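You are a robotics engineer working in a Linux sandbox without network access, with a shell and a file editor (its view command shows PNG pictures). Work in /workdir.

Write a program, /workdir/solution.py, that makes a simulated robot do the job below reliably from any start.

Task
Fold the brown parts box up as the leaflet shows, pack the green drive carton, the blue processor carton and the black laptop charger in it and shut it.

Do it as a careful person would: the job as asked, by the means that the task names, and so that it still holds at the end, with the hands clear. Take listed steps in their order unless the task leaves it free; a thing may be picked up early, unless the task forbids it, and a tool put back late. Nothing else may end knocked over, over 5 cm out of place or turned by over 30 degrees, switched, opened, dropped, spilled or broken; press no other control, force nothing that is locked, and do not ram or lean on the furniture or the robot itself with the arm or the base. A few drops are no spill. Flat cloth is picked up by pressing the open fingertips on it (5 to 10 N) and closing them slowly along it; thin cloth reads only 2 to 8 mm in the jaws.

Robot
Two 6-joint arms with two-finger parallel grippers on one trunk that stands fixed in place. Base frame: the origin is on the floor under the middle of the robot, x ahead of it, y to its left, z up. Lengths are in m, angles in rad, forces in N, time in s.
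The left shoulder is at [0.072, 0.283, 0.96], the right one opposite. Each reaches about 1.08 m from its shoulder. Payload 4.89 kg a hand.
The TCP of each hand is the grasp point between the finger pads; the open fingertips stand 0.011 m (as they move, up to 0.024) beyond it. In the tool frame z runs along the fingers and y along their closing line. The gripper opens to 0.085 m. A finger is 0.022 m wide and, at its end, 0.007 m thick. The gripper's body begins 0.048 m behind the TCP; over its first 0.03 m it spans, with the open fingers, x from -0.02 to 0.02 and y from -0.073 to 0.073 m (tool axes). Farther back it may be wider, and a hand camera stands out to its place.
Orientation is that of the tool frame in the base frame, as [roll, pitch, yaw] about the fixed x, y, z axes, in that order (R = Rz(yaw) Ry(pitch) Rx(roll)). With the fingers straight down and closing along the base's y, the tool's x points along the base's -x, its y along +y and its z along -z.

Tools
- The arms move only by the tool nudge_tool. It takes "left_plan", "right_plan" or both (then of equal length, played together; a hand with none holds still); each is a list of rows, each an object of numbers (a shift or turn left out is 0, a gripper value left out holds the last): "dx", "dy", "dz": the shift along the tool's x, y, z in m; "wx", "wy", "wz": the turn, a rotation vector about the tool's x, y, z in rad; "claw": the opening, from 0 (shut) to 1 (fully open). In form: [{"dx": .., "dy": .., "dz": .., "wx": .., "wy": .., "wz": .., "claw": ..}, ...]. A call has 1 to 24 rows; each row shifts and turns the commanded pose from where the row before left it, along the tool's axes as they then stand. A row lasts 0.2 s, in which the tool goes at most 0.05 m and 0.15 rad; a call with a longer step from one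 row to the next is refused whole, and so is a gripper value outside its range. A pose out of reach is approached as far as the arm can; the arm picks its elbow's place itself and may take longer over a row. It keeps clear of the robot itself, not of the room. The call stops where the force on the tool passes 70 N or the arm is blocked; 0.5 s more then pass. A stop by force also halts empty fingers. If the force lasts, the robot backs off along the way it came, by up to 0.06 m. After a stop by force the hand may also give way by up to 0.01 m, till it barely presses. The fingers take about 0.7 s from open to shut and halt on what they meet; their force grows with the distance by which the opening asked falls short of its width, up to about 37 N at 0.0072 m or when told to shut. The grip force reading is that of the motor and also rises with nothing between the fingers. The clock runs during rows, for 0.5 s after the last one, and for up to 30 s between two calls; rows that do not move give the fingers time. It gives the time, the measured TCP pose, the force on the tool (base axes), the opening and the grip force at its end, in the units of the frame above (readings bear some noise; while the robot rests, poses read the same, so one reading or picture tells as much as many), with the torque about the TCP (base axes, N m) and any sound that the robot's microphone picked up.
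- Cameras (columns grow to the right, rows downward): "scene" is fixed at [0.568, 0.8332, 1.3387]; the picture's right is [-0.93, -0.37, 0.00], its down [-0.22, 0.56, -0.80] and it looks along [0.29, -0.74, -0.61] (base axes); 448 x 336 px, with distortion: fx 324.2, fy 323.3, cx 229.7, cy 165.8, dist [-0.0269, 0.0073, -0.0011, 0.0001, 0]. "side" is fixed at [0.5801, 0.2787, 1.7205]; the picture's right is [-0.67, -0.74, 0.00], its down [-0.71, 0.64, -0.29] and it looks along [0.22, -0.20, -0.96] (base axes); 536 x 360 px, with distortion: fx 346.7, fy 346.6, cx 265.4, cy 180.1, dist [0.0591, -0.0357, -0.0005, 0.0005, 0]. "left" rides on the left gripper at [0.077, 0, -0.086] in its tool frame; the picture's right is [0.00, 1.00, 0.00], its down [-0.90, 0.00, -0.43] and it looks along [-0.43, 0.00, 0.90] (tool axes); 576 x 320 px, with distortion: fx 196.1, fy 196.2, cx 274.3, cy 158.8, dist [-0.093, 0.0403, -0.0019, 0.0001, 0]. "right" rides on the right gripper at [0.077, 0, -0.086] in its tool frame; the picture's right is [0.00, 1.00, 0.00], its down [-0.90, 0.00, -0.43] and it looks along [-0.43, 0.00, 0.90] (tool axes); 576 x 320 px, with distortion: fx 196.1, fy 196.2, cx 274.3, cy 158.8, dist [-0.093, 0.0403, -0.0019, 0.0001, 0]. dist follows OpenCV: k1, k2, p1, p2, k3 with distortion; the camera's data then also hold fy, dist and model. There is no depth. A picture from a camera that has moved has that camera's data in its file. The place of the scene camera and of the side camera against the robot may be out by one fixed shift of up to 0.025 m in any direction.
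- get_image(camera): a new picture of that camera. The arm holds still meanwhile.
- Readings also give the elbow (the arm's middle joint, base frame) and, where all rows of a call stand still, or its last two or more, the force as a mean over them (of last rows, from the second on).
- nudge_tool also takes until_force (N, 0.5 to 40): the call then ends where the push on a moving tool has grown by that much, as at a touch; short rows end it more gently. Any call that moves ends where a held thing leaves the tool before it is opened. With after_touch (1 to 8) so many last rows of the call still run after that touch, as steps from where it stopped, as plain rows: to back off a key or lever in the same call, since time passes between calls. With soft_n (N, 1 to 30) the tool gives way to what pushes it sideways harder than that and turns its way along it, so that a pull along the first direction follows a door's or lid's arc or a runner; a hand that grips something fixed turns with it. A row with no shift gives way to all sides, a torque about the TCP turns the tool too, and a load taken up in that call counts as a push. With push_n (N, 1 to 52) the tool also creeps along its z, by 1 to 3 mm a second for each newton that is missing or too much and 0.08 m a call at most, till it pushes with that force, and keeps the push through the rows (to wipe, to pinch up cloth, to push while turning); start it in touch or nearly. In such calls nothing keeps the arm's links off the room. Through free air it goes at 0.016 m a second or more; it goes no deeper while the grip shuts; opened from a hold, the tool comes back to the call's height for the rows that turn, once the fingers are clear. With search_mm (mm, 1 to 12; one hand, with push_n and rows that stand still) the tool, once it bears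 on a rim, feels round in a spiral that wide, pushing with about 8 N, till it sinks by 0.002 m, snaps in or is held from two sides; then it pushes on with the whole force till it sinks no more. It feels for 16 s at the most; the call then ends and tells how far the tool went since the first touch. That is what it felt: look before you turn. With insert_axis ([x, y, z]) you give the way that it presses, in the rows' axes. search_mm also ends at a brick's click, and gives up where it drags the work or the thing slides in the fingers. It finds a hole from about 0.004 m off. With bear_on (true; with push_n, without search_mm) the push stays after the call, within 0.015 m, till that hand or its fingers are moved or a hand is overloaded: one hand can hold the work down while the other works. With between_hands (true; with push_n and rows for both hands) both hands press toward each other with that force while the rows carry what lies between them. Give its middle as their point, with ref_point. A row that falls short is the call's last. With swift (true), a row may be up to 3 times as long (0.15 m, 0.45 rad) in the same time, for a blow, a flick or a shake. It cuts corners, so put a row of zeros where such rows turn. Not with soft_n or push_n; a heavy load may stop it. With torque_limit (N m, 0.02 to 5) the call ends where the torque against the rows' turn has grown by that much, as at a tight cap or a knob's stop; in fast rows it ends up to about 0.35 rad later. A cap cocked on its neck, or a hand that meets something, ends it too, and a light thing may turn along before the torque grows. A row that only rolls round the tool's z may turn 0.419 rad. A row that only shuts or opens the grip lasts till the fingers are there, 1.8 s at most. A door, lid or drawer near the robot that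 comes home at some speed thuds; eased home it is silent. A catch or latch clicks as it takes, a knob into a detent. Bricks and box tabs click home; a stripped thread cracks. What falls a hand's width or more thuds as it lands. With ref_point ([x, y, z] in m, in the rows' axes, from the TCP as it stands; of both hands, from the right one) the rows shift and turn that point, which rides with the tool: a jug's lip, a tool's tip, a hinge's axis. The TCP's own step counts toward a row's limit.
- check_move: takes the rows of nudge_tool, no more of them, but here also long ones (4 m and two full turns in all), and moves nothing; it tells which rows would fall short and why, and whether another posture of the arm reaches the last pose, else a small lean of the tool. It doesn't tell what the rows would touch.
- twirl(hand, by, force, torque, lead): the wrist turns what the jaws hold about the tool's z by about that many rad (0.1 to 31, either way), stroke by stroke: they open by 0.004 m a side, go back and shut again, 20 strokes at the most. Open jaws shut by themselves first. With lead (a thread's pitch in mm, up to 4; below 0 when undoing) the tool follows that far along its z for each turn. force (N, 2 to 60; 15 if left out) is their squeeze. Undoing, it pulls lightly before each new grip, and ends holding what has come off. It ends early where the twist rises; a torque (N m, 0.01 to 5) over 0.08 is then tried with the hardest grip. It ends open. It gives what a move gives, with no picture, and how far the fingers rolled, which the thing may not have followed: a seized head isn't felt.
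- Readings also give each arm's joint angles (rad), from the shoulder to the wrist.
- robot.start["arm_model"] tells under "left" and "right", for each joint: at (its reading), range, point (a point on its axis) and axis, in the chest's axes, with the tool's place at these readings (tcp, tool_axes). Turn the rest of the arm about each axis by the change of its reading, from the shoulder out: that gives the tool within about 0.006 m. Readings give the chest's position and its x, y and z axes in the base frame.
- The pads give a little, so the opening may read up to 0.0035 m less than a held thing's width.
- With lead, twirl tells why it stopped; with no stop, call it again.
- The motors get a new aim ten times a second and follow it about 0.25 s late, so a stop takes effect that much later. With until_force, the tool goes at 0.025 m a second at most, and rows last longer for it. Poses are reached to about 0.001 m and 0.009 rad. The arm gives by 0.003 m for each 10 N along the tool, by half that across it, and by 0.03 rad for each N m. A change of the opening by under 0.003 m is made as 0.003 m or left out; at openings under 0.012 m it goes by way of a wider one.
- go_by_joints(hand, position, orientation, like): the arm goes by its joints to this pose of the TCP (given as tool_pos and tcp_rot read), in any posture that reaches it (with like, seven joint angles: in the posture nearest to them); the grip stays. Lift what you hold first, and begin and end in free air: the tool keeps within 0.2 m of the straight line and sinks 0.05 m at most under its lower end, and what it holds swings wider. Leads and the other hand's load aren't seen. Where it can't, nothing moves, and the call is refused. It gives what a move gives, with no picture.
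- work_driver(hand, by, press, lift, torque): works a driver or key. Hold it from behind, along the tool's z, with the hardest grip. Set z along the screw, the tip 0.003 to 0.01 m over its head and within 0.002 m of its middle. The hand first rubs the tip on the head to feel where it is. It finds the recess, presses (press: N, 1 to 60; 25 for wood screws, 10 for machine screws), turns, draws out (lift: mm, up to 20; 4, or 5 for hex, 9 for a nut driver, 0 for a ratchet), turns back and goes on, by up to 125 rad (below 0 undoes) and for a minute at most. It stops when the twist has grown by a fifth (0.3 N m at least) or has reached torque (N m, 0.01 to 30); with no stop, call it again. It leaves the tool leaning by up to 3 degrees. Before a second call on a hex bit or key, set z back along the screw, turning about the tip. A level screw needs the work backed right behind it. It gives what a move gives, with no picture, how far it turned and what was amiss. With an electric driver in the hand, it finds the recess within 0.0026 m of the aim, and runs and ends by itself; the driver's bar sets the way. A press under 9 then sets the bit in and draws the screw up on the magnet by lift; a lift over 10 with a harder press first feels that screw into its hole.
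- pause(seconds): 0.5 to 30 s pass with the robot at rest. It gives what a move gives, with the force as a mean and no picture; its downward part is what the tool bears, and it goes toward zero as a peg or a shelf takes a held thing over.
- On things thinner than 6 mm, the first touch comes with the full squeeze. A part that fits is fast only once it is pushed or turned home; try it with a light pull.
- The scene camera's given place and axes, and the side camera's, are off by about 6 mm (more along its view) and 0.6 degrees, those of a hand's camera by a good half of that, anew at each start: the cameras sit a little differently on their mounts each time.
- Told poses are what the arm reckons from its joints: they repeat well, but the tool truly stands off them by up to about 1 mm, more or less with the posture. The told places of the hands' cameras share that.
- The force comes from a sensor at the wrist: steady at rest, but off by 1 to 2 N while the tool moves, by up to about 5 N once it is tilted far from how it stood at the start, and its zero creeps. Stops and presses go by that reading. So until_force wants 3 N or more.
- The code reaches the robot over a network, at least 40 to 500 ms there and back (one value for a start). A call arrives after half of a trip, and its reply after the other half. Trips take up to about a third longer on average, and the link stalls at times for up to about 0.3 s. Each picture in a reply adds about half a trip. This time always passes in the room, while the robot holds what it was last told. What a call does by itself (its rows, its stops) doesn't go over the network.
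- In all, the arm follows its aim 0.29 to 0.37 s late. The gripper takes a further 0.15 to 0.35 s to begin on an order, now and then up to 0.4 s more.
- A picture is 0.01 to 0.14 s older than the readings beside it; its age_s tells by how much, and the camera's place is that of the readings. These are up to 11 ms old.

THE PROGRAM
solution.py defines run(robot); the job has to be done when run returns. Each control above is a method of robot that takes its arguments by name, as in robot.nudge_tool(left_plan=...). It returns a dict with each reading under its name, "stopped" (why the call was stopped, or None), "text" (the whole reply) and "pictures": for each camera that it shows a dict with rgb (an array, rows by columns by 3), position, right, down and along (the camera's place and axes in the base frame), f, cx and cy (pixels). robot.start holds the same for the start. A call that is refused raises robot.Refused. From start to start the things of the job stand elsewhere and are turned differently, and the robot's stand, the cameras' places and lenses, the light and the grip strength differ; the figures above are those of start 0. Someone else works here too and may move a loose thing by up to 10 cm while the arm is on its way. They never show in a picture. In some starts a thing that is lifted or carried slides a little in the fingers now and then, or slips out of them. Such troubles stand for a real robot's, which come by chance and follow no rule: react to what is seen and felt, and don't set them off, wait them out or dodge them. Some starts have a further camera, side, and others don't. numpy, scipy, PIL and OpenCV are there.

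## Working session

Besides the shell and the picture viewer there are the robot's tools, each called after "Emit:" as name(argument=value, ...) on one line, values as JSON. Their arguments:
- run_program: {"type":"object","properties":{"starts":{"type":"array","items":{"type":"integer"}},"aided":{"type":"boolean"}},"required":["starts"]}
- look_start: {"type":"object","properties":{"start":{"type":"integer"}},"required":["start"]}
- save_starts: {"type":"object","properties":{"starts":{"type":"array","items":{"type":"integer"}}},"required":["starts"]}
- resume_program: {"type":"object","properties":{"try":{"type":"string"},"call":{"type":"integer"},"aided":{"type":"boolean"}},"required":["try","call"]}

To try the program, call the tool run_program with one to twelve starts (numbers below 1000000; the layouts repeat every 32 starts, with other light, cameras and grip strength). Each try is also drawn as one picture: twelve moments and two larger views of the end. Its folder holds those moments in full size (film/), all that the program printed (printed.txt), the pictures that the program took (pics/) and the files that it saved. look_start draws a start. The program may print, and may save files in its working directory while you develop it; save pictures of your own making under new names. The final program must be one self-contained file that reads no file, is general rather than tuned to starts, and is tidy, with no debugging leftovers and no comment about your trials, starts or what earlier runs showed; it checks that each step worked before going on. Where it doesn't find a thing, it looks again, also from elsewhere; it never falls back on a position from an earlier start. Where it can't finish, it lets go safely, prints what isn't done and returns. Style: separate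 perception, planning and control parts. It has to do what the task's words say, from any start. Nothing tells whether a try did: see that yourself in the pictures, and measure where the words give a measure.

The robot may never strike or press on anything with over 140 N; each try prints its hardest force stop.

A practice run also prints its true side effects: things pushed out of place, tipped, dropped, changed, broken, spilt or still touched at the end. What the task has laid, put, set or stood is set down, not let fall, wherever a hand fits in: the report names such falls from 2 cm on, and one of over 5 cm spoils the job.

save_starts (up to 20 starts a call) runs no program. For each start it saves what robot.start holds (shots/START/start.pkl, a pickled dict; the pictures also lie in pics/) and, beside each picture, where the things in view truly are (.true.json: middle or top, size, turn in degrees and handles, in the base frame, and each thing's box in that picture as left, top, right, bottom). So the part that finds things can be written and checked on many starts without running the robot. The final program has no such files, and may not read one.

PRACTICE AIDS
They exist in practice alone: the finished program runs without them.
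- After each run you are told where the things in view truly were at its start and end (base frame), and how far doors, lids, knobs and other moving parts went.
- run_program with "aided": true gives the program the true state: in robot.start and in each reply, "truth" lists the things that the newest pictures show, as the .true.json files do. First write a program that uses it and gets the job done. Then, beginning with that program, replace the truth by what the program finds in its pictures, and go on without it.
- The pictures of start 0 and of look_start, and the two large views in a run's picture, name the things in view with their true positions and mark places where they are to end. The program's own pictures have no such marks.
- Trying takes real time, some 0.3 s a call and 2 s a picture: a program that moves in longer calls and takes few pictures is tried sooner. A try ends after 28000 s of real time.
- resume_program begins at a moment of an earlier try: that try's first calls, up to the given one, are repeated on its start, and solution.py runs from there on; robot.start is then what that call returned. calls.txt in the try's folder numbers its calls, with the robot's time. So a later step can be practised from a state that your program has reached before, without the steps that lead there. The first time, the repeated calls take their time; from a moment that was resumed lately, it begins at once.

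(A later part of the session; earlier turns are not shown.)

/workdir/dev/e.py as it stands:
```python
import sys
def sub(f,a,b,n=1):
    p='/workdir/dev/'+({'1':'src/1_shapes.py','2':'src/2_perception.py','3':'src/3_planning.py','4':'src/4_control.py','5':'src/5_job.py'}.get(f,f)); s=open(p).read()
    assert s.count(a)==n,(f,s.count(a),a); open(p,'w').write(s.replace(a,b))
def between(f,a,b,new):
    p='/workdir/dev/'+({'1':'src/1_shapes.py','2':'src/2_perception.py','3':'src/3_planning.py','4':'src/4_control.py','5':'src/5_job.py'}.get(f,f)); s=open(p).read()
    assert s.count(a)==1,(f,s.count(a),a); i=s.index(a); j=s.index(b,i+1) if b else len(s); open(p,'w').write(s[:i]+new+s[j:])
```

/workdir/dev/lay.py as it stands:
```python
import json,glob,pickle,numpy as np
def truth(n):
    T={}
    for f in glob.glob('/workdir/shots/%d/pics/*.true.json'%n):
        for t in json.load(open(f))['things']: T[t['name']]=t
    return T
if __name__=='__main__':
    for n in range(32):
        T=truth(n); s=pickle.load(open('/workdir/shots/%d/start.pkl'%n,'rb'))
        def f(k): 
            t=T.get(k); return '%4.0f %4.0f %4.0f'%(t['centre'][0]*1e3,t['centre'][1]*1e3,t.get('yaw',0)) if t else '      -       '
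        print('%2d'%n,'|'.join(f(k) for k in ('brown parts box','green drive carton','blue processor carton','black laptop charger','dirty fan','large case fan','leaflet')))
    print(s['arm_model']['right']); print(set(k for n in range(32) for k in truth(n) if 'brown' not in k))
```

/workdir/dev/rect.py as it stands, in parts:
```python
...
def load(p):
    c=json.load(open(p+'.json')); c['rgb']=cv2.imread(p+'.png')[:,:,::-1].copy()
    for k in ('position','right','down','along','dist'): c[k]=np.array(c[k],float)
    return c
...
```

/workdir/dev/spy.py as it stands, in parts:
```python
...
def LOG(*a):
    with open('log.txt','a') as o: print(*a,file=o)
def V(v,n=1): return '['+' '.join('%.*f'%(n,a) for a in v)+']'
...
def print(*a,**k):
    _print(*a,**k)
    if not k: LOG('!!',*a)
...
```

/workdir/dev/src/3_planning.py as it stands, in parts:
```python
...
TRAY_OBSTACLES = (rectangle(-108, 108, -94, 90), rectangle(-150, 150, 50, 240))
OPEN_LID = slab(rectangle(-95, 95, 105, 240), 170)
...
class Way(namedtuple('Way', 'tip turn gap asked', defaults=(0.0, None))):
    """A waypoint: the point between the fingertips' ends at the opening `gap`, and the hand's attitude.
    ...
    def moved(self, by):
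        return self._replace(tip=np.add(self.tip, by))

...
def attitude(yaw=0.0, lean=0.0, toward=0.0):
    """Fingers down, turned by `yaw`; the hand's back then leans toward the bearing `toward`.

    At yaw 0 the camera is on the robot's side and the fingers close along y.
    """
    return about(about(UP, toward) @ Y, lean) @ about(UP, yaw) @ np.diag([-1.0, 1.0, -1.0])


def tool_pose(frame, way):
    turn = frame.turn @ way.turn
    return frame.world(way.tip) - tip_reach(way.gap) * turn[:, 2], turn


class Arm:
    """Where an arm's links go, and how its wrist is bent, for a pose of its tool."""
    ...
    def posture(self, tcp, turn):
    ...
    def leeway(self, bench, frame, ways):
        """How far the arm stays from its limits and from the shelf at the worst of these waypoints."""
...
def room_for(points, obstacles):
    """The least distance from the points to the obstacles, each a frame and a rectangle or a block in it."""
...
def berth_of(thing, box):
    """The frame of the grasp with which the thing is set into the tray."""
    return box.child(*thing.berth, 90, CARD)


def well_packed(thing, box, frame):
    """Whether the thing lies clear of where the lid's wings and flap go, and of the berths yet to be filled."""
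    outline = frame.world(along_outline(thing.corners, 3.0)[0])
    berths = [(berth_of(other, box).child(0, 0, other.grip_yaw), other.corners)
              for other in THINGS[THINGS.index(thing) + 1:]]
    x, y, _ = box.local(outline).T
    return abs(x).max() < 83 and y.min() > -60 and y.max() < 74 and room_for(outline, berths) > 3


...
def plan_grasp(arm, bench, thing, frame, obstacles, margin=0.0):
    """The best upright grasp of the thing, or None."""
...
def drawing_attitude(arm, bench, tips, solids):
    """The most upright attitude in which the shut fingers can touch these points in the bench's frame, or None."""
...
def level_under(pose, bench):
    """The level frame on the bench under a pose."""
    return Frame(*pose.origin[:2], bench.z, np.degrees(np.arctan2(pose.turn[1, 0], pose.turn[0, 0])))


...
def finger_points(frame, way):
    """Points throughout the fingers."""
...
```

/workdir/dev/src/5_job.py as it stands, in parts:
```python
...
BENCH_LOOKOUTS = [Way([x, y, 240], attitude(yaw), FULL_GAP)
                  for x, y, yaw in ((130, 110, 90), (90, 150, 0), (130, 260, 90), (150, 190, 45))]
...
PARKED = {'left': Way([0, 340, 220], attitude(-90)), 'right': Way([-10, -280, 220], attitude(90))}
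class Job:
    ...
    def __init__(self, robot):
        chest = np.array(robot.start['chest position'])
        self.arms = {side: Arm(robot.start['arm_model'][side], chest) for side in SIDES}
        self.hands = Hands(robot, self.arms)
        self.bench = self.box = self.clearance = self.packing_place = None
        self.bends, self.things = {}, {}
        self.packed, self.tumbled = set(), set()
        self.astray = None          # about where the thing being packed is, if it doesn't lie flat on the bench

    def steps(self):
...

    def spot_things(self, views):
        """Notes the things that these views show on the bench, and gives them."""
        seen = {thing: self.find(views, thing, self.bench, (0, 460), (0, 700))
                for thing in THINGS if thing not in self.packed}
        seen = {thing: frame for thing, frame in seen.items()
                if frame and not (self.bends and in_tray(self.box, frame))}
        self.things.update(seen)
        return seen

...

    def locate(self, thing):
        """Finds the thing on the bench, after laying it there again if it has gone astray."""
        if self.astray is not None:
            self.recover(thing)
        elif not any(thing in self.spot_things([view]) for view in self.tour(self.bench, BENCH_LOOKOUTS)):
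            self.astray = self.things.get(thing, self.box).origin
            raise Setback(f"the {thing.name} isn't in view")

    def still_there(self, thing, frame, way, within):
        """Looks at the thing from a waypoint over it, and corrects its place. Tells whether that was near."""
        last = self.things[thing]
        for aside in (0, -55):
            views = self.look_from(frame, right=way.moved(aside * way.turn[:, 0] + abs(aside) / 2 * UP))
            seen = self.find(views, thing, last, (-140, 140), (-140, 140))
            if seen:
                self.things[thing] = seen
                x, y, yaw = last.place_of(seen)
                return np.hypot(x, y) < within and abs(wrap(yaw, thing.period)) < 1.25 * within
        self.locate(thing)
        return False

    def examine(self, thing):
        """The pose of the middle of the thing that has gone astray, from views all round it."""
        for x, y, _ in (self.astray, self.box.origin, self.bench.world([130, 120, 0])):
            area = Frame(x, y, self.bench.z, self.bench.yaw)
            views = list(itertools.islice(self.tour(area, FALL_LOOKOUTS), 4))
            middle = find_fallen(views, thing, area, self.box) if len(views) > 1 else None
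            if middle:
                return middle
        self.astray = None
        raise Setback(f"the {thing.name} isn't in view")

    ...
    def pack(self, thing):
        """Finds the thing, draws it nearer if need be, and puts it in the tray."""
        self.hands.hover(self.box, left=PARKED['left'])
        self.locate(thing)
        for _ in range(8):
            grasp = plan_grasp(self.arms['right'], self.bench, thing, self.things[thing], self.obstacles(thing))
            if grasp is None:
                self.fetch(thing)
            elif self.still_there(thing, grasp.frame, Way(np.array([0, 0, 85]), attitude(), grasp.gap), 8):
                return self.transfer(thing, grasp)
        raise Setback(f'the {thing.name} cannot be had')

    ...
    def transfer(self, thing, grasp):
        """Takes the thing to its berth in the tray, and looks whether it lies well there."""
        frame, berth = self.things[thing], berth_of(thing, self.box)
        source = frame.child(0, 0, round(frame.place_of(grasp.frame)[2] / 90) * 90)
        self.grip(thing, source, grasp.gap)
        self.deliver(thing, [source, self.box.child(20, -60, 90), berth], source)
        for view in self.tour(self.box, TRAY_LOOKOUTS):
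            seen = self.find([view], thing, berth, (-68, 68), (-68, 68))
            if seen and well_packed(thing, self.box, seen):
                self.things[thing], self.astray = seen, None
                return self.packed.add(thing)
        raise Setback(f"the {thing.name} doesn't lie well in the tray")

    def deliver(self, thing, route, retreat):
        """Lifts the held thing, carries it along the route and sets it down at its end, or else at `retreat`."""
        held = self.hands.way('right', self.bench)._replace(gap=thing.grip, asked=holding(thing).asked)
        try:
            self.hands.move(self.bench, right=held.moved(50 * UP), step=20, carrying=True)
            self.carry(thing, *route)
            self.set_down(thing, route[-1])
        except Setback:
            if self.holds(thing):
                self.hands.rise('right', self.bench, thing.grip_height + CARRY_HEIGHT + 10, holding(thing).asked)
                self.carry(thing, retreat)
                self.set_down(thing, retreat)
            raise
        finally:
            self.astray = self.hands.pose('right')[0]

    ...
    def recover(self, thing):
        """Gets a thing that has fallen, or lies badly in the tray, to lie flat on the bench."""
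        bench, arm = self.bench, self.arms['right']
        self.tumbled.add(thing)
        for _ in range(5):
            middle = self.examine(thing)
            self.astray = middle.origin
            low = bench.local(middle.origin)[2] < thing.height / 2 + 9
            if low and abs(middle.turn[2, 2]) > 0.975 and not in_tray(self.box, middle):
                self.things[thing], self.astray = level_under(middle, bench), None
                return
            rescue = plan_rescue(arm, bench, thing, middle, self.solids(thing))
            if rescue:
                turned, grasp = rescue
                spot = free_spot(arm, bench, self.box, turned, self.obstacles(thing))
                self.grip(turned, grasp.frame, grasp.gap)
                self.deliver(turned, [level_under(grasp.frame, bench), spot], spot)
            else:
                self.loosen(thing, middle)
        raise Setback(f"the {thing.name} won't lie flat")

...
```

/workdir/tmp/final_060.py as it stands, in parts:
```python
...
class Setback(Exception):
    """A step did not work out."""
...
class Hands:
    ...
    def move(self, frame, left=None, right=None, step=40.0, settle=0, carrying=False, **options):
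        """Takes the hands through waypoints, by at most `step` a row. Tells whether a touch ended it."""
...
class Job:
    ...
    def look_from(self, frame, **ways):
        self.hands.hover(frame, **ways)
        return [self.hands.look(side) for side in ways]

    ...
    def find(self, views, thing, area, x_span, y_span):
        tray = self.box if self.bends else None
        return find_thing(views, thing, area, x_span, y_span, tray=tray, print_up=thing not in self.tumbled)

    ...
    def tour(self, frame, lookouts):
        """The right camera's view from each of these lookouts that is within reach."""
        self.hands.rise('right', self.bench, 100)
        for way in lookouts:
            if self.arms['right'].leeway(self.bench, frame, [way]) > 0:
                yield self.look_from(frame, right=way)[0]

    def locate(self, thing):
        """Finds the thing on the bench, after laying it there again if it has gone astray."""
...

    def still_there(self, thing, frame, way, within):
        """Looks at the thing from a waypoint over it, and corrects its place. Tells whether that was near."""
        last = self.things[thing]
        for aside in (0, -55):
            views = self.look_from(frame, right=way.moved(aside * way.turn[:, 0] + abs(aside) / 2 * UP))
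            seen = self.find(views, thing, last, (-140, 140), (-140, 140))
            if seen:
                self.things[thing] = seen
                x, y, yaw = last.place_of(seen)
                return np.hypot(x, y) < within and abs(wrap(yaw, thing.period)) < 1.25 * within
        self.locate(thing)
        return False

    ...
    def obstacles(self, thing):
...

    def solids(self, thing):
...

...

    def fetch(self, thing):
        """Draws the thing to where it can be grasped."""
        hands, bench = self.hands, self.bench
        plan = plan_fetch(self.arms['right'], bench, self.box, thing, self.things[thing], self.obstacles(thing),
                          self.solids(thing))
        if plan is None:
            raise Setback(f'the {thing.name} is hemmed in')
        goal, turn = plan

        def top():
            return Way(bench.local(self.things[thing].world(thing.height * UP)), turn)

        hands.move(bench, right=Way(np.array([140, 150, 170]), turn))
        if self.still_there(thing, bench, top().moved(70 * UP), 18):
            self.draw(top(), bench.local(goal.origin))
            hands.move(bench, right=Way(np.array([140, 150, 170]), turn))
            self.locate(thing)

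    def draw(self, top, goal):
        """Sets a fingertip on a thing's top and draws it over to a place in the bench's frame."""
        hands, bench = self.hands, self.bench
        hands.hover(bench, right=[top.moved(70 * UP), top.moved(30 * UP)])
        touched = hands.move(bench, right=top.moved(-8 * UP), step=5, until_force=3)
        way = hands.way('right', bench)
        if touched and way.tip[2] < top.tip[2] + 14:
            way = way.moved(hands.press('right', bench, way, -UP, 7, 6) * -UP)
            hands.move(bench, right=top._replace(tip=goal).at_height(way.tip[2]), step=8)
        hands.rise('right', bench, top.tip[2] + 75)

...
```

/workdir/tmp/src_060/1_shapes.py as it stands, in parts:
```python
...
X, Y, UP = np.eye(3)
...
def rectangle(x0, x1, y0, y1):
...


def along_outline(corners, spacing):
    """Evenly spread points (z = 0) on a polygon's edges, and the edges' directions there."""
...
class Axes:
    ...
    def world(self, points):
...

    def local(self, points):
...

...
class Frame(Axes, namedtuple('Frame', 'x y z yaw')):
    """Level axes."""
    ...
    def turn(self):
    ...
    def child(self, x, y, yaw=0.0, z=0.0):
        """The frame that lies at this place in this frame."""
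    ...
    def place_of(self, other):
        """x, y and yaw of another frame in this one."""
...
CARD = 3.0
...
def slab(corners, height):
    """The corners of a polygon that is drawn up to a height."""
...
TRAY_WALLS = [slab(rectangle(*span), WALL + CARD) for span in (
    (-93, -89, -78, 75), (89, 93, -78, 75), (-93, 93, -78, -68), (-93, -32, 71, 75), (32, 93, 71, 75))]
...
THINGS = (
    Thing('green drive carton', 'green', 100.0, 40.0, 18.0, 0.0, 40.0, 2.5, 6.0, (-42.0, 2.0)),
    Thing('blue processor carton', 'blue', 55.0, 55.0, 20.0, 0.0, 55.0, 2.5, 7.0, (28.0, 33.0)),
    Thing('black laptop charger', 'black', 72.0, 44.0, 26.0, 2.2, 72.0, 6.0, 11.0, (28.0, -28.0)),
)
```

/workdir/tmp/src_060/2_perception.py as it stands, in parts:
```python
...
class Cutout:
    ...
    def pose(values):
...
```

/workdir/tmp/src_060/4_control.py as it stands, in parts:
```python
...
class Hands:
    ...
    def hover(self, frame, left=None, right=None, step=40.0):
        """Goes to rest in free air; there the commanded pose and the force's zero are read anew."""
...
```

```bash
cd /workdir && cat > tmp/reach.py <<'E'
import sys; sys.path.insert(0,'dev')
from off import *
import pickle
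s=pickle.load(open('shots/109182/start.pkl','rb'))
arm=Arm(s['arm_model']['right'],np.array(s['chest position']))
ground=slab(rectangle(0,600,0,900),-50)+CARD*UP
for bx,by in ((634,-220),(684,-220),(684,-320),(634,-170)):
    b=Frame(bx,by,740.,0.); print('bench',bx,by,' (o = current planner ok, digits = best leeway/5 with fine search, . none)')
    for y in range(20,300,20):
        row=''
        for x in range(240,480,12):
            tip=np.array([x,y,26.])
            if drawing_attitude(arm,b,[tip],[(b,ground)]) is not None: row+=' o'; continue
            best=max(arm.leeway(b,b,[Way(tip,attitude(-90,l,t)),Way(tip+[0,0,40],attitude(-90,l,t))]) for l in range(44,66,4) for t in range(130,216,5))
            row+=' %d'%min(best//5,9) if best>0 else ' .'
        print('%3d'%y,row)
E
python3 tmp/reach.py; grep -h "^== 1 " runs/05[0-9]*/log.txt 2>/dev/null | sed 's/.*bench \[\([^]]*\)\].*/\1/' | awk '{printf "%d,%d ", $1/10+.5,$2/10-.5}' | tr ' ' '\n' | sort | uniq -c
```

```text
bench 634 -220  (o = current planner ok, digits = best leeway/5 with fine search, . none)
 20  o o o o o o o o o o o o 1 0 . . . . . .
 40  o o o o o o o o o o o o o 0 . . . . . .
 60  o o o o o o o o o o o o o . . . . . . .
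 80  o o o o o o o o o o o o o o . . . . . .
100  o o o o o o o o o o o o o o 0 . . . . .
120  o o o o o o o o o o o o o 2 0 . . . . .
140  o o o o o o o o o o o o o o o . . . . .
160  o o o o o o o o o o o o o o 1 0 . . . .
180  o o o o o o o o o o o o o o 1 0 . . . .
200  o o o o o o o o o o o o o o o 0 . . . .
220  o o o o o o o o o o o o o o 1 . . . . .
240  o o o o o o o o o o o o o 3 1 . . . . .
260  o o o o o o o o o o o o 3 2 0 . . . . .
280  o o o o o o o o o o o 4 3 1 . . . . . .
bench 684 -220  (o = current planner ok, digits = best leeway/5 with fine search, . none)
 20  o o o o o o o o o o o o 1 0 . . . . . .
 40  o o o o o o o o o o o o o 0 . . . . . .
 60  o o o o o o o o o o o o o 0 . . . . . .
 80  o o o o o o o o o o o o 2 . . . . . . .
100  o o o o o o o o o o o o 1 . . . . . . .
120  o o o o o o o o o o o o 0 . . . . . . .
140  o o o o o o o o o o o o 0 . . . . . . .
160  o o o o o o o o o o o o 0 . . . . . . .
180  o o o o o o o o o o o o 0 . . . . . . .
200  o o o o o o o o o o o 2 . . . . . . . .
220  o o o o o o o o o o 3 1 . . . . . . . .
240  o o o o o o o o o o 2 0 . . . . . . . .
260  o o o o o o o o o 3 1 . . . . . . . . .
280  o o o o o o o o o o . . . . . . . . . .
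bench 684 -320  (o = current planner ok, digits = best leeway/5 with fine search, . none)
 20  o o o o o o o o o o o o o 2 0 . . . . .
 40  o o o o o o o o o o o o o o 1 . . . . .
 60  o o o o o o o o o o o o o o 1 . . . . .
 80  o o o o o o o o o o o o o o 0 . . . . .
100  o o o o o o o o o o o o o o 0 . . . . .
120  o o o o o o o o o o o o o o 1 . . . . .
140  o o o o o o o o o o o o o o 1 . . . . .
160  o o o o o o o o o o o o o o 2 0 . . . .
180  o o o o o o o o o o o o o o o 0 . . . .
200  o o o o o o o o o o o o o o o . . . . .
220  o o o o o o o o o o o o o o 1 . . . . .
240  o o o o o o o o o o o o o 2 0 . . . . .
260  o o o o o o o o o o o o o 1 . . . . . .
280  o o o o o o o o o o o o 2 0 . . . . . .
bench 634 -170  (o = current planner ok, digits = best leeway/5 with fine search, . none)
 20  o o o o o o o o o o o 2 0 . . . . . . .
 40  o o o o o o o o o o o o 0 . . . . . . .
 60  o o o o o o o o o o o o 0 . . . . . . .
 80  o o o o o o o o o o o o 0 . . . . . . .
100  o o o o o o o o o o o o 0 . . . . . . .
120  o o o o o o o o o o o o o . . . . . . .
140  o o o o o o o o o o o o o 0 . . . . . .
160  o o o o o o o o o o o o 2 0 . . . . . .
180  o o o o o o o o o o o o 2 0 . . . . . .
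200  o o o o o o o o o o o o o . . . . . . .
220  o o o o o o o o o o o o 1 . . . . . . .
240  o o o o o o o o o o o 2 0 . . . . . . .
260  o o o o o o o o o o 3 1 . . . . . . . .
280  o o o o o o o o o 4 2 0 . . . . . . . .
      1 58,-17
      7 58,-22
      1 58,-27
      1 58,-32
      2 63,-22
      1 63,-27
      1 63,-32
```

View /workdir/shots/109182/pics/000_side.png

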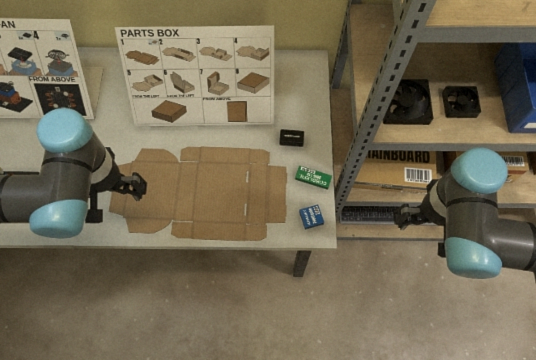

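```bash
cd /workdir/dev && PYTHONPATH=. python3 - <<'E'
from e import *
between('3', "def drawing_attitude(arm, bench, tips, solids):", "def level_under(pose, bench):", '''def can_touch(arm, bench, way, solids):
    """Whether the shut fingers can come down on this waypoint in the bench's frame, with the arm clear of all."""
    if arm.leeway(bench, bench, [way, way.moved(70 * UP)]) < 3:
        return False
    balls = arm.posture(*tool_pose(bench, way)).balls
    return (all(room_for(middle[None], solids) > radius for middle, radius in balls)
            and room_for(finger_points(bench, way), solids) > 3)


def touches_on(arm, bench, thing, frame, solids):
    """The ways in which a fingertip can be set on the thing's top: in its middle if possible, and most upright first."""
    tops = np.array(list(itertools.product((0, -1, 1), (0, -1, 1), (1,)))) * (thing.size * [0.5, 0.5, 1] - [16, 16, 0])
    leans, bearings = (15, 25, 35, 45, 50, 54, 58), (180, 150, 165, 210, 195, 145, 140, 135)
    for group in (tops[:1], tops[1:]):
        for lean, toward, yaw, top in itertools.product(leans, bearings, (-90, -125, 130), group):
            way = Way(bench.local(frame.world(top)), attitude(yaw, lean, toward))
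            if can_touch(arm, bench, way, solids):
                yield way


def plan_fetch(arm, bench, box, thing, frame, obstacles, solids):
    """Where a fingertip is set on the thing, and by what it draws it so that it can be grasped; or None."""
    touches = list(itertools.islice(touches_on(arm, bench, thing, frame, solids), 30))
    start = bench.place_of(frame)
    outline = along_outline(thing.corners, 10.0)[0]
    least = min(room_for(frame.world(outline), obstacles) - 1.0, 6.0)
    spots = np.array(list(itertools.product(np.arange(55.0, 330.0, 15), np.arange(60.0, 480.0, 15))))
    spots = spots[np.argsort(np.linalg.norm(spots - start[:2], axis=1))]
    for margin, spot in itertools.product((18.0, 6.0) if touches else (), spots):
        goal = bench.child(*spot, start[2])
        if box.local(goal.origin)[1] > 0 or room_for(goal.world(outline), obstacles) < margin:
            continue
        if plan_grasp(arm, bench, thing, goal, obstacles, margin) is None:
            continue
        path = np.linspace(start[:2], spot, 12)
        if room_for(np.vstack([bench.child(*place, start[2]).world(outline) for place in path]), obstacles) < least:
            continue
        shift = np.append(spot - start[:2], 0)
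        for way in touches:
            if all(can_touch(arm, bench, way.moved(share * shift), solids) for share in (1, 0.7, 0.35)):
                return way, shift
    return None


''')
E
cd /workdir && cat > tmp/reach2.py <<'E'
import sys; sys.path.insert(0,'dev')
from off import *
import pickle
from multiprocessing import Pool
s=pickle.load(open('shots/109182/start.pkl','rb'))
arm=Arm(s['arm_model']['right'],np.array(s['chest position']))
ground=slab(rectangle(0,600,0,900),-50)+CARD*UP
th=THINGS[2]
def one(a):
    bx,by,x,y,yaw=a
    b=Frame(bx,by,740.,0.); box=b.child(58,110-by)
    obs=[(box,c) for c in TRAY_OBSTACLES]; sol=[(box,bl) for bl in TRAY_WALLS+[OPEN_LID]]+[(b,ground)]
    f=b.child(x,y,yaw)
    if plan_grasp(arm,b,th,f,obs): return '  g'
    t=time.process_time(); p=plan_fetch(arm,b,box,th,f,obs,sol)
    if p is None: return '  .'
    off=np.linalg.norm(p[0].tip[:2]-[x,y])>1
    return (' ' if not off else '*')+'%2d'%round(np.degrees(np.arccos(-p[0].turn[2,2])))
if __name__=='__main__':
  with Pool(8) as P:
    for bx,by,yaw in ((634,-220,85),(634,-220,30),(584,-220,60)):
        print(bx,by,yaw,list(range(260,450,12)))
        for y in range(35,300,30):
            print('%3d'%y,''.join(P.map(one,[(bx,by,x,y,yaw) for x in range(260,450,12)])))
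E
nproc; time python3 tmp/reach2.py
```

```text
2
634 -220 85 [260, 272, 284, 296, 308, 320, 332, 344, 356, 368, 380, 392, 404, 416, 428, 440]
 35  15 15 25 25 35 35 35 45 45 50 54  .  .  .  .  .
 65  15 15 25 25 25 35 35 45 45 50 54*54  .  .  .  .
 95  15 25 25 25 35 35 35 45 45 45 50 54*58  .  .  .
125  15 25 25 25 35 35 35 35 35 54*45*45*54*58  .  .
155  15 25 25 25 25 25 35 35 35 45 45*45*50*54  .  .
185  15 15 15 25 25 25 25 25 35 35 45 58*45*50  .  .
215  15 15 15 15 25 25 25 25 35 35 35 45 50*58  .  .
245  15 15 15 15 25 25 25 35 35 45 45*45*45  .  .  .
275  15 15 25 25 25 25 35 35 35 45 45 50*45  .  .  .
634 -220 30 [260, 272, 284, 296, 308, 320, 332, 344, 356, 368, 380, 392, 404, 416, 428, 440]
 35  15 15 25 25 35 35 35 45 45 50 54*54  .  .  .  .
 65  15 15 25 25 25 35 35 45 45 50 54*50*58  .  .  .
 95  15 25 25 25 35 35 35 45 45 45 50 54*50*58  .  .
125  15 25 25 25 35 35 35 35 35 45 45*45*45  .  .  .
155  15 25 25 25 25 25 35 35 35 45 45 50 50*50*54  .
185  15 15 15 25 25 25 25 25 35 35 45 50*45*50  .  .
215  15 15 15 15 25 25 25 25 35 35 35 45 50*45*50  .
245  15 15 15 15 25 25 25 35 35 45 45*45*45*54  .  .
275  15 15 25 25 25 25 35 35 35 45 45 50*45*50  .  .
584 -220 60 [260, 272, 284, 296, 308, 320, 332, 344, 356, 368, 380, 392, 404, 416, 428, 440]
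 35  15 25 25 25 35 35 35 45 45 50 54*58*58*58  .  .
 65  15 25 25 25 25 35 35 45 45 50 54 54 54 54*50*58
 95  15 25 25 25 35 35 35 45 45 45 45 45 45 45 50*54
125  25 25 25 25 35 35 35 35 35 35 35 35 45 45 45 50
155  15 25 25 25 25 25 25 25 25 25 35 35 35 45*35*45
185  15 15 15 15 15 15 15 15 25 25 35 35 35 35 45 45
215  15 15 15 15 15 15 15 15 25 25 35 35 35 35 35 45
245   g  g 15 15 15 15 15 15 25 25 25 35 35 45 45 50
275  15 15 15 15 15 15 15 25 25 25 35 35 35 45 45 50
real	2m42.854s
user	5m13.666s
sys	0m0.484s
```

```bash
cd /workdir && diff -q solution.py tmp/final_060.py; diff -r dev/src tmp/src_060 | grep -c '^[<>]'; diff -rq dev/src tmp/src_060; grep -n "drawing_attitude\|plan_fetch\|can_touch\|touches_on" dev/src/*.py dev/spy.py dev/exp.py; cat dev/exp.py; cat dev/build.py; cat dev/sum
```

```text
41
Files dev/src/3_planning.py and tmp/src_060/3_planning.py differ
dev/src/3_planning.py:278:def can_touch(arm, bench, way, solids):
dev/src/3_planning.py:287:def touches_on(arm, bench, thing, frame, solids):
dev/src/3_planning.py:294:            if can_touch(arm, bench, way, solids):
dev/src/3_planning.py:298:def plan_fetch(arm, bench, box, thing, frame, obstacles, solids):
dev/src/3_planning.py:300:    touches = list(itertools.islice(touches_on(arm, bench, thing, frame, solids), 30))
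dev/src/3_planning.py:317:            if all(can_touch(arm, bench, way.moved(share * shift), solids) for share in (1, 0.7, 0.35)):
dev/src/5_job.py:466:        plan = plan_fetch(self.arms['right'], bench, self.box, thing, self.things[thing], self.obstacles(thing),
_carry=Job.carry; DROPS={}; RNG=[]
def carry(self,thing,*spots):
    if not RNG: RNG.append(np.random.default_rng(int(abs(self.bench.x*1e4))%100000))
    y=RNG[0].uniform(-135,-62)
    if len(spots)<3 or DROPS.get(thing.colour,0)>=2 or self.box.local(spots[0].origin)[1]>y-10: return _carry(self,thing,*spots)
    DROPS[thing.colour]=DROPS.get(thing.colour,0)+1
    P=[self.box.place_of(s) for s in spots]; path=[]
    for a,b in zip(P,P[1:]):
        b=b.copy(); b[2]=a[2]+wrap(b[2]-a[2])
        n=int(max(np.hypot(*(b-a)[:2])/20,abs(b[2]-a[2])/7.5))+1; path+=list(np.linspace(a,b,n+1)[1:])
    i=next(k for k,p in enumerate(path) if p[1]>y); path=path[:i+2]
    ways=[holding(thing)._replace(tip=np.array([p[0],p[1],thing.grip_height+CARRY_HEIGHT]),turn=attitude(p[2])) for p in path]
    ways=ways[:max(i-1,0)]+[w.asking(thing.grip+12) for w in ways[max(i-1,0):]]
    self.hands.move(self.box,right=ways,step=25,settle=4)
    raise Setback('EXP drop %s at y=%.0f'%(thing.colour,y))
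Job.carry=carry
"""build.py final | build.py UNTIL [RUN K] [lenient] [tries=N]"""
import sys,glob,json
src=''.join(open(f).read() for f in sorted(glob.glob('/workdir/dev/src/*.py')))
a=sys.argv[1:]
if a[0]!='final':
    exp='exp' in a; a=[x for x in a if x!='exp']; len_='lenient' in a; tr=[x for x in a if x.startswith('tries=')]; a=[x for x in a if x!='lenient' and x not in tr]; res=None
    if len(a)>1:
        d=sorted(glob.glob('/workdir/runs/%s*'%a[1]))[0]; res=json.load(open(d+'/states.json'))[a[2]]; print('resume',d.split('/')[-1],'call',res['n'])
    src+=open('/workdir/dev/spy.py').read()+'UNTIL=%s; LENIENT=%s; RESUME=%r\n'%(a[0],len_,res)+('TRIES=%s\n'%tr[0][6:] if tr else '')
if a[0]!='final' and exp: src+=open('/workdir/dev/exp.py').read()
compile(src,'s','exec'); open('/workdir/solution.py','w').write(src)
#!/bin/bash
# sum RUNPREFIX: short report
cd /workdir; for d in runs/$1*; do echo "-- $d: $(grep '^== ' $d/log.txt | sed -E 's/^== ([0-9]+) .*\(t=([0-9]+)\).*/\1@\2/' | tr '\n' ' ' | cut -c1-330)"; grep -n -E '^!!|Traceback|passed its limit|left the tool.*[0-9]N.*carry' $d/log.txt | cut -c1-150; done
```

```bash
cd /workdir/dev && PYTHONPATH=. python3 - <<'E'
from e import *
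sub('5', """        for aside in (0, -55):
            views = self.look_from(frame, right=way.moved(aside * way.turn[:, 0] + abs(aside) / 2 * UP))
            seen = self.find(views, thing, last, (-140, 140), (-140, 140))
""", """        for view in self.tour(frame, [way, way.moved(27 * UP - 55 * way.turn[:, 0])]):
            seen = self.find([view], thing, last, (-140, 140), (-140, 140))
""")
between('5', "    def fetch(self, thing):", "    def draw(self, top, goal):", '''    def fetch(self, thing):
        """Draws the thing to where it can be grasped."""
        arm, bench, last = self.arms['right'], self.bench, self.things[thing]
        plan = plan_fetch(arm, bench, self.box, thing, last, self.obstacles(thing), self.solids(thing))
        if plan is None:
            raise Setback(f'the {thing.name} is out of reach or hemmed in')
        top, goal = plan
        clear = Way(np.array([140, 150, 170]), top.turn)
        self.hands.move(bench, right=clear)
        if self.still_there(thing, bench, top.moved(70 * UP), 18):
            top = top.moved(bench.local(self.things[thing].origin) - bench.local(last.origin))
            if arm.leeway(bench, bench, [top]) > 0:
                self.draw(top, goal)
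                self.hands.move(bench, right=clear)
                self.locate(thing)

''')
sub('3', '"""Where a fingertip is set on the thing, and by what it draws it so that it can be grasped; or None."""',
 '"""How a fingertip is set on the thing, and the place it goes to so that the thing can be grasped; or None."""')
sub('3', "return way, shift\n", "return way, way.tip + shift\n")
sub('3', '"""The ways in which a fingertip can be set on the thing\'s top: in its middle if possible, and most upright first."""',
 '"""The ways to set a fingertip on the thing\'s top: those in its middle first, and of them the most upright."""')
E
cd /workdir && awk 'length>120{print FILENAME": "FNR}' dev/src/*.py
cat > tmp/reach3.py <<'E'
import sys; sys.path.insert(0,'dev')
from off import *
import pickle
from multiprocessing import Pool
OLD={}; exec(open('tmp/final_060.py').read(),OLD)
ground=slab(rectangle(0,600,0,900),-50)+CARD*UP
FAN={}
def one(a):
    n,k=a; rng=np.random.default_rng(n*100+k)
    T=truth(n); s=pickle.load(open('shots/%d/start.pkl'%n,'rb'))
    if 'large case fan' not in T or any(t.name not in T for t in THINGS): return []
    arm=Arm(s['arm_model']['right'],np.array(s['chest position']))
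    fx,fy,_=np.array(T['large case fan']['centre'])*1e3
    b=Frame(fx-326,fy+160,740.,0.); box=b.child(58,110-b.y)
    F={t:Frame(T[t.name]['centre'][0]*1e3,T[t.name]['centre'][1]*1e3,740.,T[t.name]['yaw']) for t in THINGS}
    moved=None
    if k:
        moved=THINGS[k%3]
        for _ in range(50):
            an=rng.uniform(0,6.283); r=rng.uniform(50,100); f=F[moved]
            g=Frame(f.x+r*np.cos(an),f.y+r*np.sin(an),740.,f.yaw+rng.uniform(-20,20))
            ol=g.world(along_outline(moved.corners,5.)[0]); l=b.local(ol)
            if l[:,0].min()>5 and l[:,1].min()>5 and room_for(ol,[(F[t],t.corners) for t in THINGS if t!=moved]+[(box,rectangle(-100,100,-90,300))])>8: F[moved]=g; break
    out=[]
    for i,th in enumerate(THINGS):
        rest=THINGS[i+1:]
        obs=[(F[t],t.corners) for t in rest]+[(box,c) for c in TRAY_OBSTACLES]
        sol=[(F[t],slab(t.corners,t.height)) for t in rest]+[(box,bl) for bl in TRAY_WALLS+[OPEN_LID]]+[(b,ground)]
        if plan_grasp(arm,b,th,F[th],obs): out.append((n,k,th.colour,'g')); continue
        t=time.process_time(); p=plan_fetch(arm,b,box,th,F[th],obs,sol); t=time.process_time()-t
        o=OLD['plan_fetch'](arm,b,box,th,F[th],obs,sol)
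        out.append((n,k,th.colour,('N' if p else 'n')+('O' if o else 'o'),b.place_of(F[th]).round().tolist(),round(t,1)))
    return out
if __name__=='__main__':
    with Pool(2) as P: R=sum(P.map(one,[(n,k) for n in range(32) for k in range(13)],chunksize=4),[])
    pickle.dump(R,open('tmp/reach3.pkl','wb'))
    from collections import Counter
    print(Counter((r[2],r[3]) for r in R)); print(max(r[5] for r in R if len(r)>4))
    for r in R:
        if r[3] in('nO','no'): print(r)
E
time python3 tmp/reach3.py
```

```text
Counter({('blue', 'g'): 261, ('black', 'NO'): 256, ('green', 'g'): 154, ('green', 'NO'): 119, ('blue', 'NO'): 25, ('black', 'g'): 25, ('green', 'no'): 13, ('black', 'No'): 3, ('black', 'no'): 2})
2.2
(6, 0, 'green', 'no', [224.0, 79.0, 109.0], 1.1)
(6, 1, 'green', 'no', [224.0, 79.0, 109.0], 1.3)
(6, 3, 'green', 'no', [246.0, 144.0, 96.0], 1.1)
(6, 4, 'green', 'no', [224.0, 79.0, 109.0], 1.4)
(6, 7, 'green', 'no', [224.0, 79.0, 109.0], 1.3)
(6, 9, 'green', 'no', [176.0, 115.0, 126.0], 1.0)
(6, 10, 'green', 'no', [224.0, 79.0, 109.0], 1.2)
(6, 12, 'green', 'no', [260.0, 134.0, 115.0], 1.2)
(13, 8, 'green', 'no', [278.0, 96.0, -28.0], 1.0)
(13, 11, 'green', 'no', [278.0, 96.0, -28.0], 1.1)
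(25, 2, 'green', 'no', [382.0, 158.0, -86.0], 1.5)
(25, 6, 'green', 'no', [388.0, 79.0, -93.0], 2.2)
(25, 8, 'green', 'no', [382.0, 158.0, -86.0], 1.5)
(26, 2, 'black', 'no', [434.0, 162.0, -57.0], 0.8)
(26, 5, 'black', 'no', [440.0, 64.0, -58.0], 0.7)
real	3m30.921s
user	6m24.405s
sys	0m0.824s
```

```bash
cd /workdir && ls -d runs/*start6 runs/*start13 runs/*start25 | tr '\n' ' '; grep -h "^== 17\|^== 18" runs/*start6/log.txt | tail -2; python3 - <<'E'
import sys; sys.path.insert(0,'dev')
from off import *
for n in (6,13,25):
    T=truth(n); fx,fy,_=np.array(T['large case fan']['centre'])*1e3
    b=Frame(fx-326,fy+160,740.,0.)
    print(n,b,[ (t.colour,b.place_of(Frame(T[t.name]['centre'][0]*1e3,T[t.name]['centre'][1]*1e3,740.,T[t.name]['yaw'])).round()) for t in THINGS])
E
ls -d runs/05[0-9]* runs/06* | sed 's/.*start//' | awk '{c[$1%32]++} END{for(i=0;i<32;i++) printf "%d:%d ", i, c[i]}'
```

```text
runs/027_start13 runs/028_start13 runs/036_start13 runs/037_start13 runs/040_start13 runs/040_start6 runs/044_start13 runs/045_start13 runs/049_start25 runs/057_start25 == 17 pack the green drive carton (t=640) bench [629.5 -170.5 740.2 -0.1] box [686.0 169.5 740.2 0.0]
== 18 pack the blue processor carton (t=710) bench [629.5 -170.5 740.2 -0.1] box [686.0 169.5 740.2 0.0]
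6 Frame(x=np.float64(634.0), y=np.float64(-170.0), z=740.0, yaw=0.0) [('green', array([224.,  79., 109.])), ('blue', array([ 42., 173.,  85.])), ('black', array([113.,  82., -23.]))]
13 Frame(x=np.float64(634.0), y=np.float64(-170.0), z=740.0, yaw=0.0) [('green', array([278.,  96., -28.])), ('blue', array([ 38., 145., -38.])), ('black', array([ 72.,  47., 149.]))]
25 Frame(x=np.float64(584.0), y=np.float64(-270.0), z=740.0, yaw=0.0) [('green', array([382., 158., -86.])), ('blue', array([169.,  92., -54.])), ('black', array([300.,  99., -21.]))]
0:1 1:1 2:1 3:2 4:2 5:2 6:1 7:2 8:2 9:3 10:2 11:1 12:3 13:1 14:1 15:1 16:1 17:2 18:1 19:1 20:2 21:1 22:1 23:3 24:1 25:2 26:3 27:1 28:1 29:3 30:3 31:7 
```

View /workdir/shots/6/pics/000_scene.png

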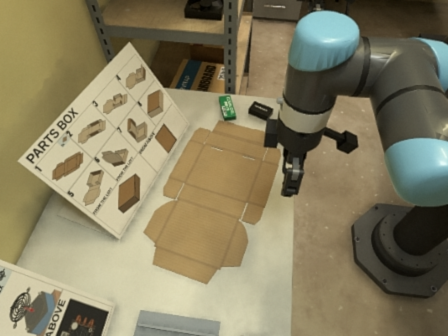

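```bash
cd /workdir/dev && grep -n "astray" src/*.py spy.py | cut -c1-170 && PYTHONPATH=. python3 - <<'E'
from e import *
sub('5', "        self.astray = None          # about where the thing being packed is, if it doesn't lie flat on the bench\n",
         "        self.astray = {}            # about where the things are that may not lie flat on the bench\n")
sub('5', "        if self.astray is not None:\n", "        if thing in self.astray:\n")
sub('5', "self.astray = self.things.get(thing, self.box).origin", "self.astray[thing] = self.things.get(thing, self.box).origin")
sub('5', "for x, y, _ in (self.astray, self.box.origin", "for x, y, _ in (self.astray[thing], self.box.origin")
sub('5', """        self.astray = None
        raise Setback(f"the {thing.name} isn't in view")""", """        del self.astray[thing]
        raise Setback(f"the {thing.name} isn't in view")""")
sub('5', """            if seen and well_packed(thing, self.box, seen):
                self.things[thing], self.astray = seen, None
""", """            if seen and well_packed(thing, self.box, seen, set(THINGS) - self.packed - {thing}):
                self.lies(thing, seen)
""")
sub('5', "self.astray = self.hands.pose('right')[0]", "self.astray[thing] = self.hands.pose('right')[0]")
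sub('5', "self.astray = middle.origin", "self.astray[thing] = middle.origin")
sub('5', """                self.things[thing], self.astray = level_under(middle, bench), None
                return
""", """                return self.lies(thing, level_under(middle, bench))
""")
sub('5', "    def spot_things(self, views):", '''    def lies(self, thing, frame):
        """Notes that the thing lies flat there."""
        self.things[thing] = frame
        self.astray.pop(thing, None)

    def spot_things(self, views):''')
sub('5', """        self.hands.hover(self.box, left=PARKED['left'])
        self.locate(thing)
""", """        if thing in self.packed:
            return
        self.hands.hover(self.box, left=PARKED['left'])
        self.locate(thing)
""")
sub('5', """            raise Setback(f'the {thing.name} is out of reach or hemmed in')
        top, goal = plan
""", """            return self.make_room(thing)
        top, goal = plan
""")
sub('5', "    def draw(self, top, goal):", '''    def make_room(self, thing):
        """Packs the nearest of the things that were to come later, as it may be in the way."""
        later = [other for other in THINGS[THINGS.index(thing) + 1:] if other in set(self.things) - self.packed]
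        if not later:
            raise Setback(f'the {thing.name} is out of reach or hemmed in')
        self.pack(min(later, key=lambda other: np.linalg.norm(self.things[thing].local(self.things[other].origin))))
        self.locate(thing)

    def draw(self, top, goal):''')
between('3', "def well_packed(thing, box, frame):", "    x, y, _ = box.local(outline).T", '''def well_packed(thing, box, frame, waiting):
    """Whether the thing lies clear of where the lid's wings and flap go, and of the berths of those `waiting`."""
    outline = frame.world(along_outline(thing.corners, 3.0)[0])
    berths = [(berth_of(other, box).child(0, 0, other.grip_yaw), other.corners) for other in waiting]
''')
E
awk 'length>120{print FILENAME": "FNR}' src/*.py; grep -n "turned\b\|_replace" src/5_job.py src/3_planning.py | grep -i "thing\|turned" | cut -c1-170; sed -n '/^def plan_rescue/,/^def /p;/^def free_spot/,/^def /p' src/3_planning.py
```

```text
src/5_job.py:31:        self.astray = None          # about where the thing being packed is, if it doesn't lie flat on the bench
src/5_job.py:155:        """Finds the thing on the bench, after laying it there again if it has gone astray."""
src/5_job.py:156:        if self.astray is not None:
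src/5_job.py:159:            self.astray = self.things.get(thing, self.box).origin
src/5_job.py:175:        """The pose of the middle of the thing that has gone astray, from views all round it."""
src/5_job.py:176:        for x, y, _ in (self.astray, self.box.origin, self.bench.world([130, 120, 0])):
src/5_job.py:182:        self.astray = None
src/5_job.py:498:                self.things[thing], self.astray = seen, None
src/5_job.py:516:            self.astray = self.hands.pose('right')[0]
src/5_job.py:558:            self.astray = middle.origin
src/5_job.py:561:                self.things[thing], self.astray = level_under(middle, bench), None
src/5_job.py:519:        held = self.hands.way('right', self.bench)._replace(gap=thing.grip, asked=holding(thing).asked)
src/5_job.py:550:        ways = [holding(thing)._replace(tip=self.bench.local(spot.origin), turn=attitude(spot.yaw - self.bench.yaw))
src/5_job.py:556:        hands, way = self.hands, holding(thing)._replace(turn=attitude(0, thing.slant, -90))
src/5_job.py:579:                turned, grasp = rescue
src/5_job.py:580:                spot = free_spot(arm, bench, self.box, turned, self.obstacles(thing))
src/5_job.py:581:                self.grip(turned, grasp.frame, grasp.gap)
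src/5_job.py:582:                self.deliver(turned, [level_under(grasp.frame, bench), spot], spot)
src/3_planning.py:45:    """Fingers down, turned by `yaw`; the hand's back then leans toward the bearing `toward`.
src/3_planning.py:126:    turned = (points[:, 0] + 1j * points[:, 1]) * np.exp(1j * np.radians(places[..., 2:]))
src/3_planning.py:127:    return np.stack([turned.real, turned.imag], -1) + places[..., None, :2]
src/3_planning.py:361:                    gripped = thing._replace(length=length, height=height, grip=grip, grip_height=top - depth,
def plan_rescue(arm, bench, thing, middle, solids):
    """The best grasp of a thing that lies any way among these solids: the thing as gripped, and the grasp; or None."""
    options = []
    for grip, turn in grasp_axes(thing, middle):
        length, _, height = abs(turn.T @ middle.turn) @ thing.size
        on_edge = grip == thing.height
        for aside in np.array([0, -0.2, 0.2]) * length:
            hand = Pose(middle.origin + turn @ [aside, 0, -height / 2], turn)
            top = max(z for z in np.arange(height) if np.all(abs(middle.local(hand.world(z * UP))) < thing.size / 2))
            for depth, play in itertools.product((19, 13, 8), (18, 11, 7)):
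                ways = [Way(z * UP, attitude(), min(grip + play, FULL_GAP)) for z in (top - depth, height + 65)]
                room = room_for(finger_points(hand, ways[0]), solids)
                if room > 0 and arm.leeway(bench, hand, ways) > 0:
                    worth = min(room, 6, play / 2) + depth / 3 - abs(aside) / 6 + turn[2] @ [2, 0, 4] + 4 * on_edge
                    gripped = thing._replace(length=length, height=height, grip=grip, grip_height=top - depth,
                                             slant=TIPPING_SLANT * on_edge)
                    options.append((worth, gripped, Grasp(hand, ways[0].gap)))
    return max(options, key=lambda option: option[0])[1:] if options else None


def free_spot(arm, bench, box, thing, obstacles):
def free_spot(arm, bench, box, thing, obstacles):
    """A roomy place in front of the tray, well within reach."""
    needed = along_outline(rectangle(-0.7 * thing.length, 0.7 * thing.length, -55, 45), 12.0)[0]
    ways = [Way(100 * UP, attitude()), Way(20 * UP, attitude(0, thing.slant, -90))]

    def worth(spot):
        outline = spot.world(needed)
        return min(room_for(outline, obstacles), bench.local(outline)[:, :2].min(), arm.leeway(bench, spot, ways), 25)

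    spots = [bench.child(x, y) for x in np.arange(50.0, 230.0, 10) for y in np.arange(60.0, 420.0, 10)]
    return max((spot for spot in spots if box.local(spot.origin)[1] < 0), key=worth)


class Crease(namedtuple('Crease', 'name hinge out length turn over radius rest')):
    """Waypoints for a fingertip that bends a flat panel up and over its hinge.

    Card springs back, so the panel is pressed to the angle `over`, at `radius`, to `rest` at about a right angle.
    """

    def beside(self, z):
        return Way(self.hinge + self.out * (self.length + FLANK + 6) + z * UP, self.turn)

    def at_edge(self, angle, bite, z):
        return Way(self.hinge + FLANK * self.out + (self.length - bite) * spoke(self.out, angle) + z * UP, self.turn)

    def on_face(self, angle):
        return Way(self.hinge + FLANK * self.out + self.radius * spoke(self.out, angle)
                   + CARD / 2 * (UP + spoke(self.out, angle - 90)), self.turn)

    def bend_at(self, tip):
        run, rise = (tip - self.hinge) @ self.out - FLANK, tip[2] - CARD / 2
        return np.degrees(np.arctan2(rise, run) + CARD / 2 / np.hypot(run, rise))


def side_crease(name, side):
```

```bash
cd /workdir/dev && PYTHONPATH=. python3 - <<'E'
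from e import *
p='/workdir/dev/src/5_job.py'; s=open(p).read()
s=s.replace('self.astray[thing]','self.astray[thing.name]').replace('self.astray.pop(thing,','self.astray.pop(thing.name,'); open(p,'w').write(s)
sub('5', "# about where the things are that may not lie flat on the bench", "# by name, about where the things are that may not lie flat on the bench")
between('5', "    def locate(self, thing):", "    def still_there(", '''    def locate(self, thing):
        """Finds the thing on the bench, after laying there again whatever has gone astray."""
        strays = [other for other in THINGS if other.name in self.astray]
        for other in strays:
            self.recover(other)
        if thing in strays or any(thing in self.spot_things([view]) for view in self.tour(self.bench, BENCH_LOOKOUTS)):
            return
        self.astray[thing.name] = self.things.get(thing, self.box).origin
        raise Setback(f"the {thing.name} isn't in view")

''')
E
awk 'length>120{print FILENAME": "FNR}' src/*.py
cp exp.py exp_drop.py
cat > exp.py <<'E'
# forces other packing orders: the planner pretends that a thing cannot be had while certain others are on the bench
_pg=plan_grasp; _pf=plan_fetch
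def blocked(thing):
    j=SPY.job; mode=int(abs(j.bench.x*1e4))%3
    G,B,K=THINGS
    if mode==0: return thing==G and K not in j.packed
    if mode==1: return thing==G and len(j.packed)<2
    return thing==B and K not in j.packed
def plan_grasp(arm,bench,thing,*a): return None if blocked(thing) else _pg(arm,bench,thing,*a)
def plan_fetch(arm,bench,box,thing,*a):
    if blocked(thing): LOG('!! EXP blocked',thing.colour); return None
    p=_pf(arm,bench,box,thing,*a)
    if p: LOG('   fetch',V(bench.place_of(SPY.job.things[thing]),0),'tip',V(p[0].tip,0),'lean %.0f'%np.degrees(np.arccos(-p[0].turn[2,2])),'to',V(p[1],0))
    return p
E
cd /workdir && python3 dev/build.py 22 exp
```

```text
(no output)
```

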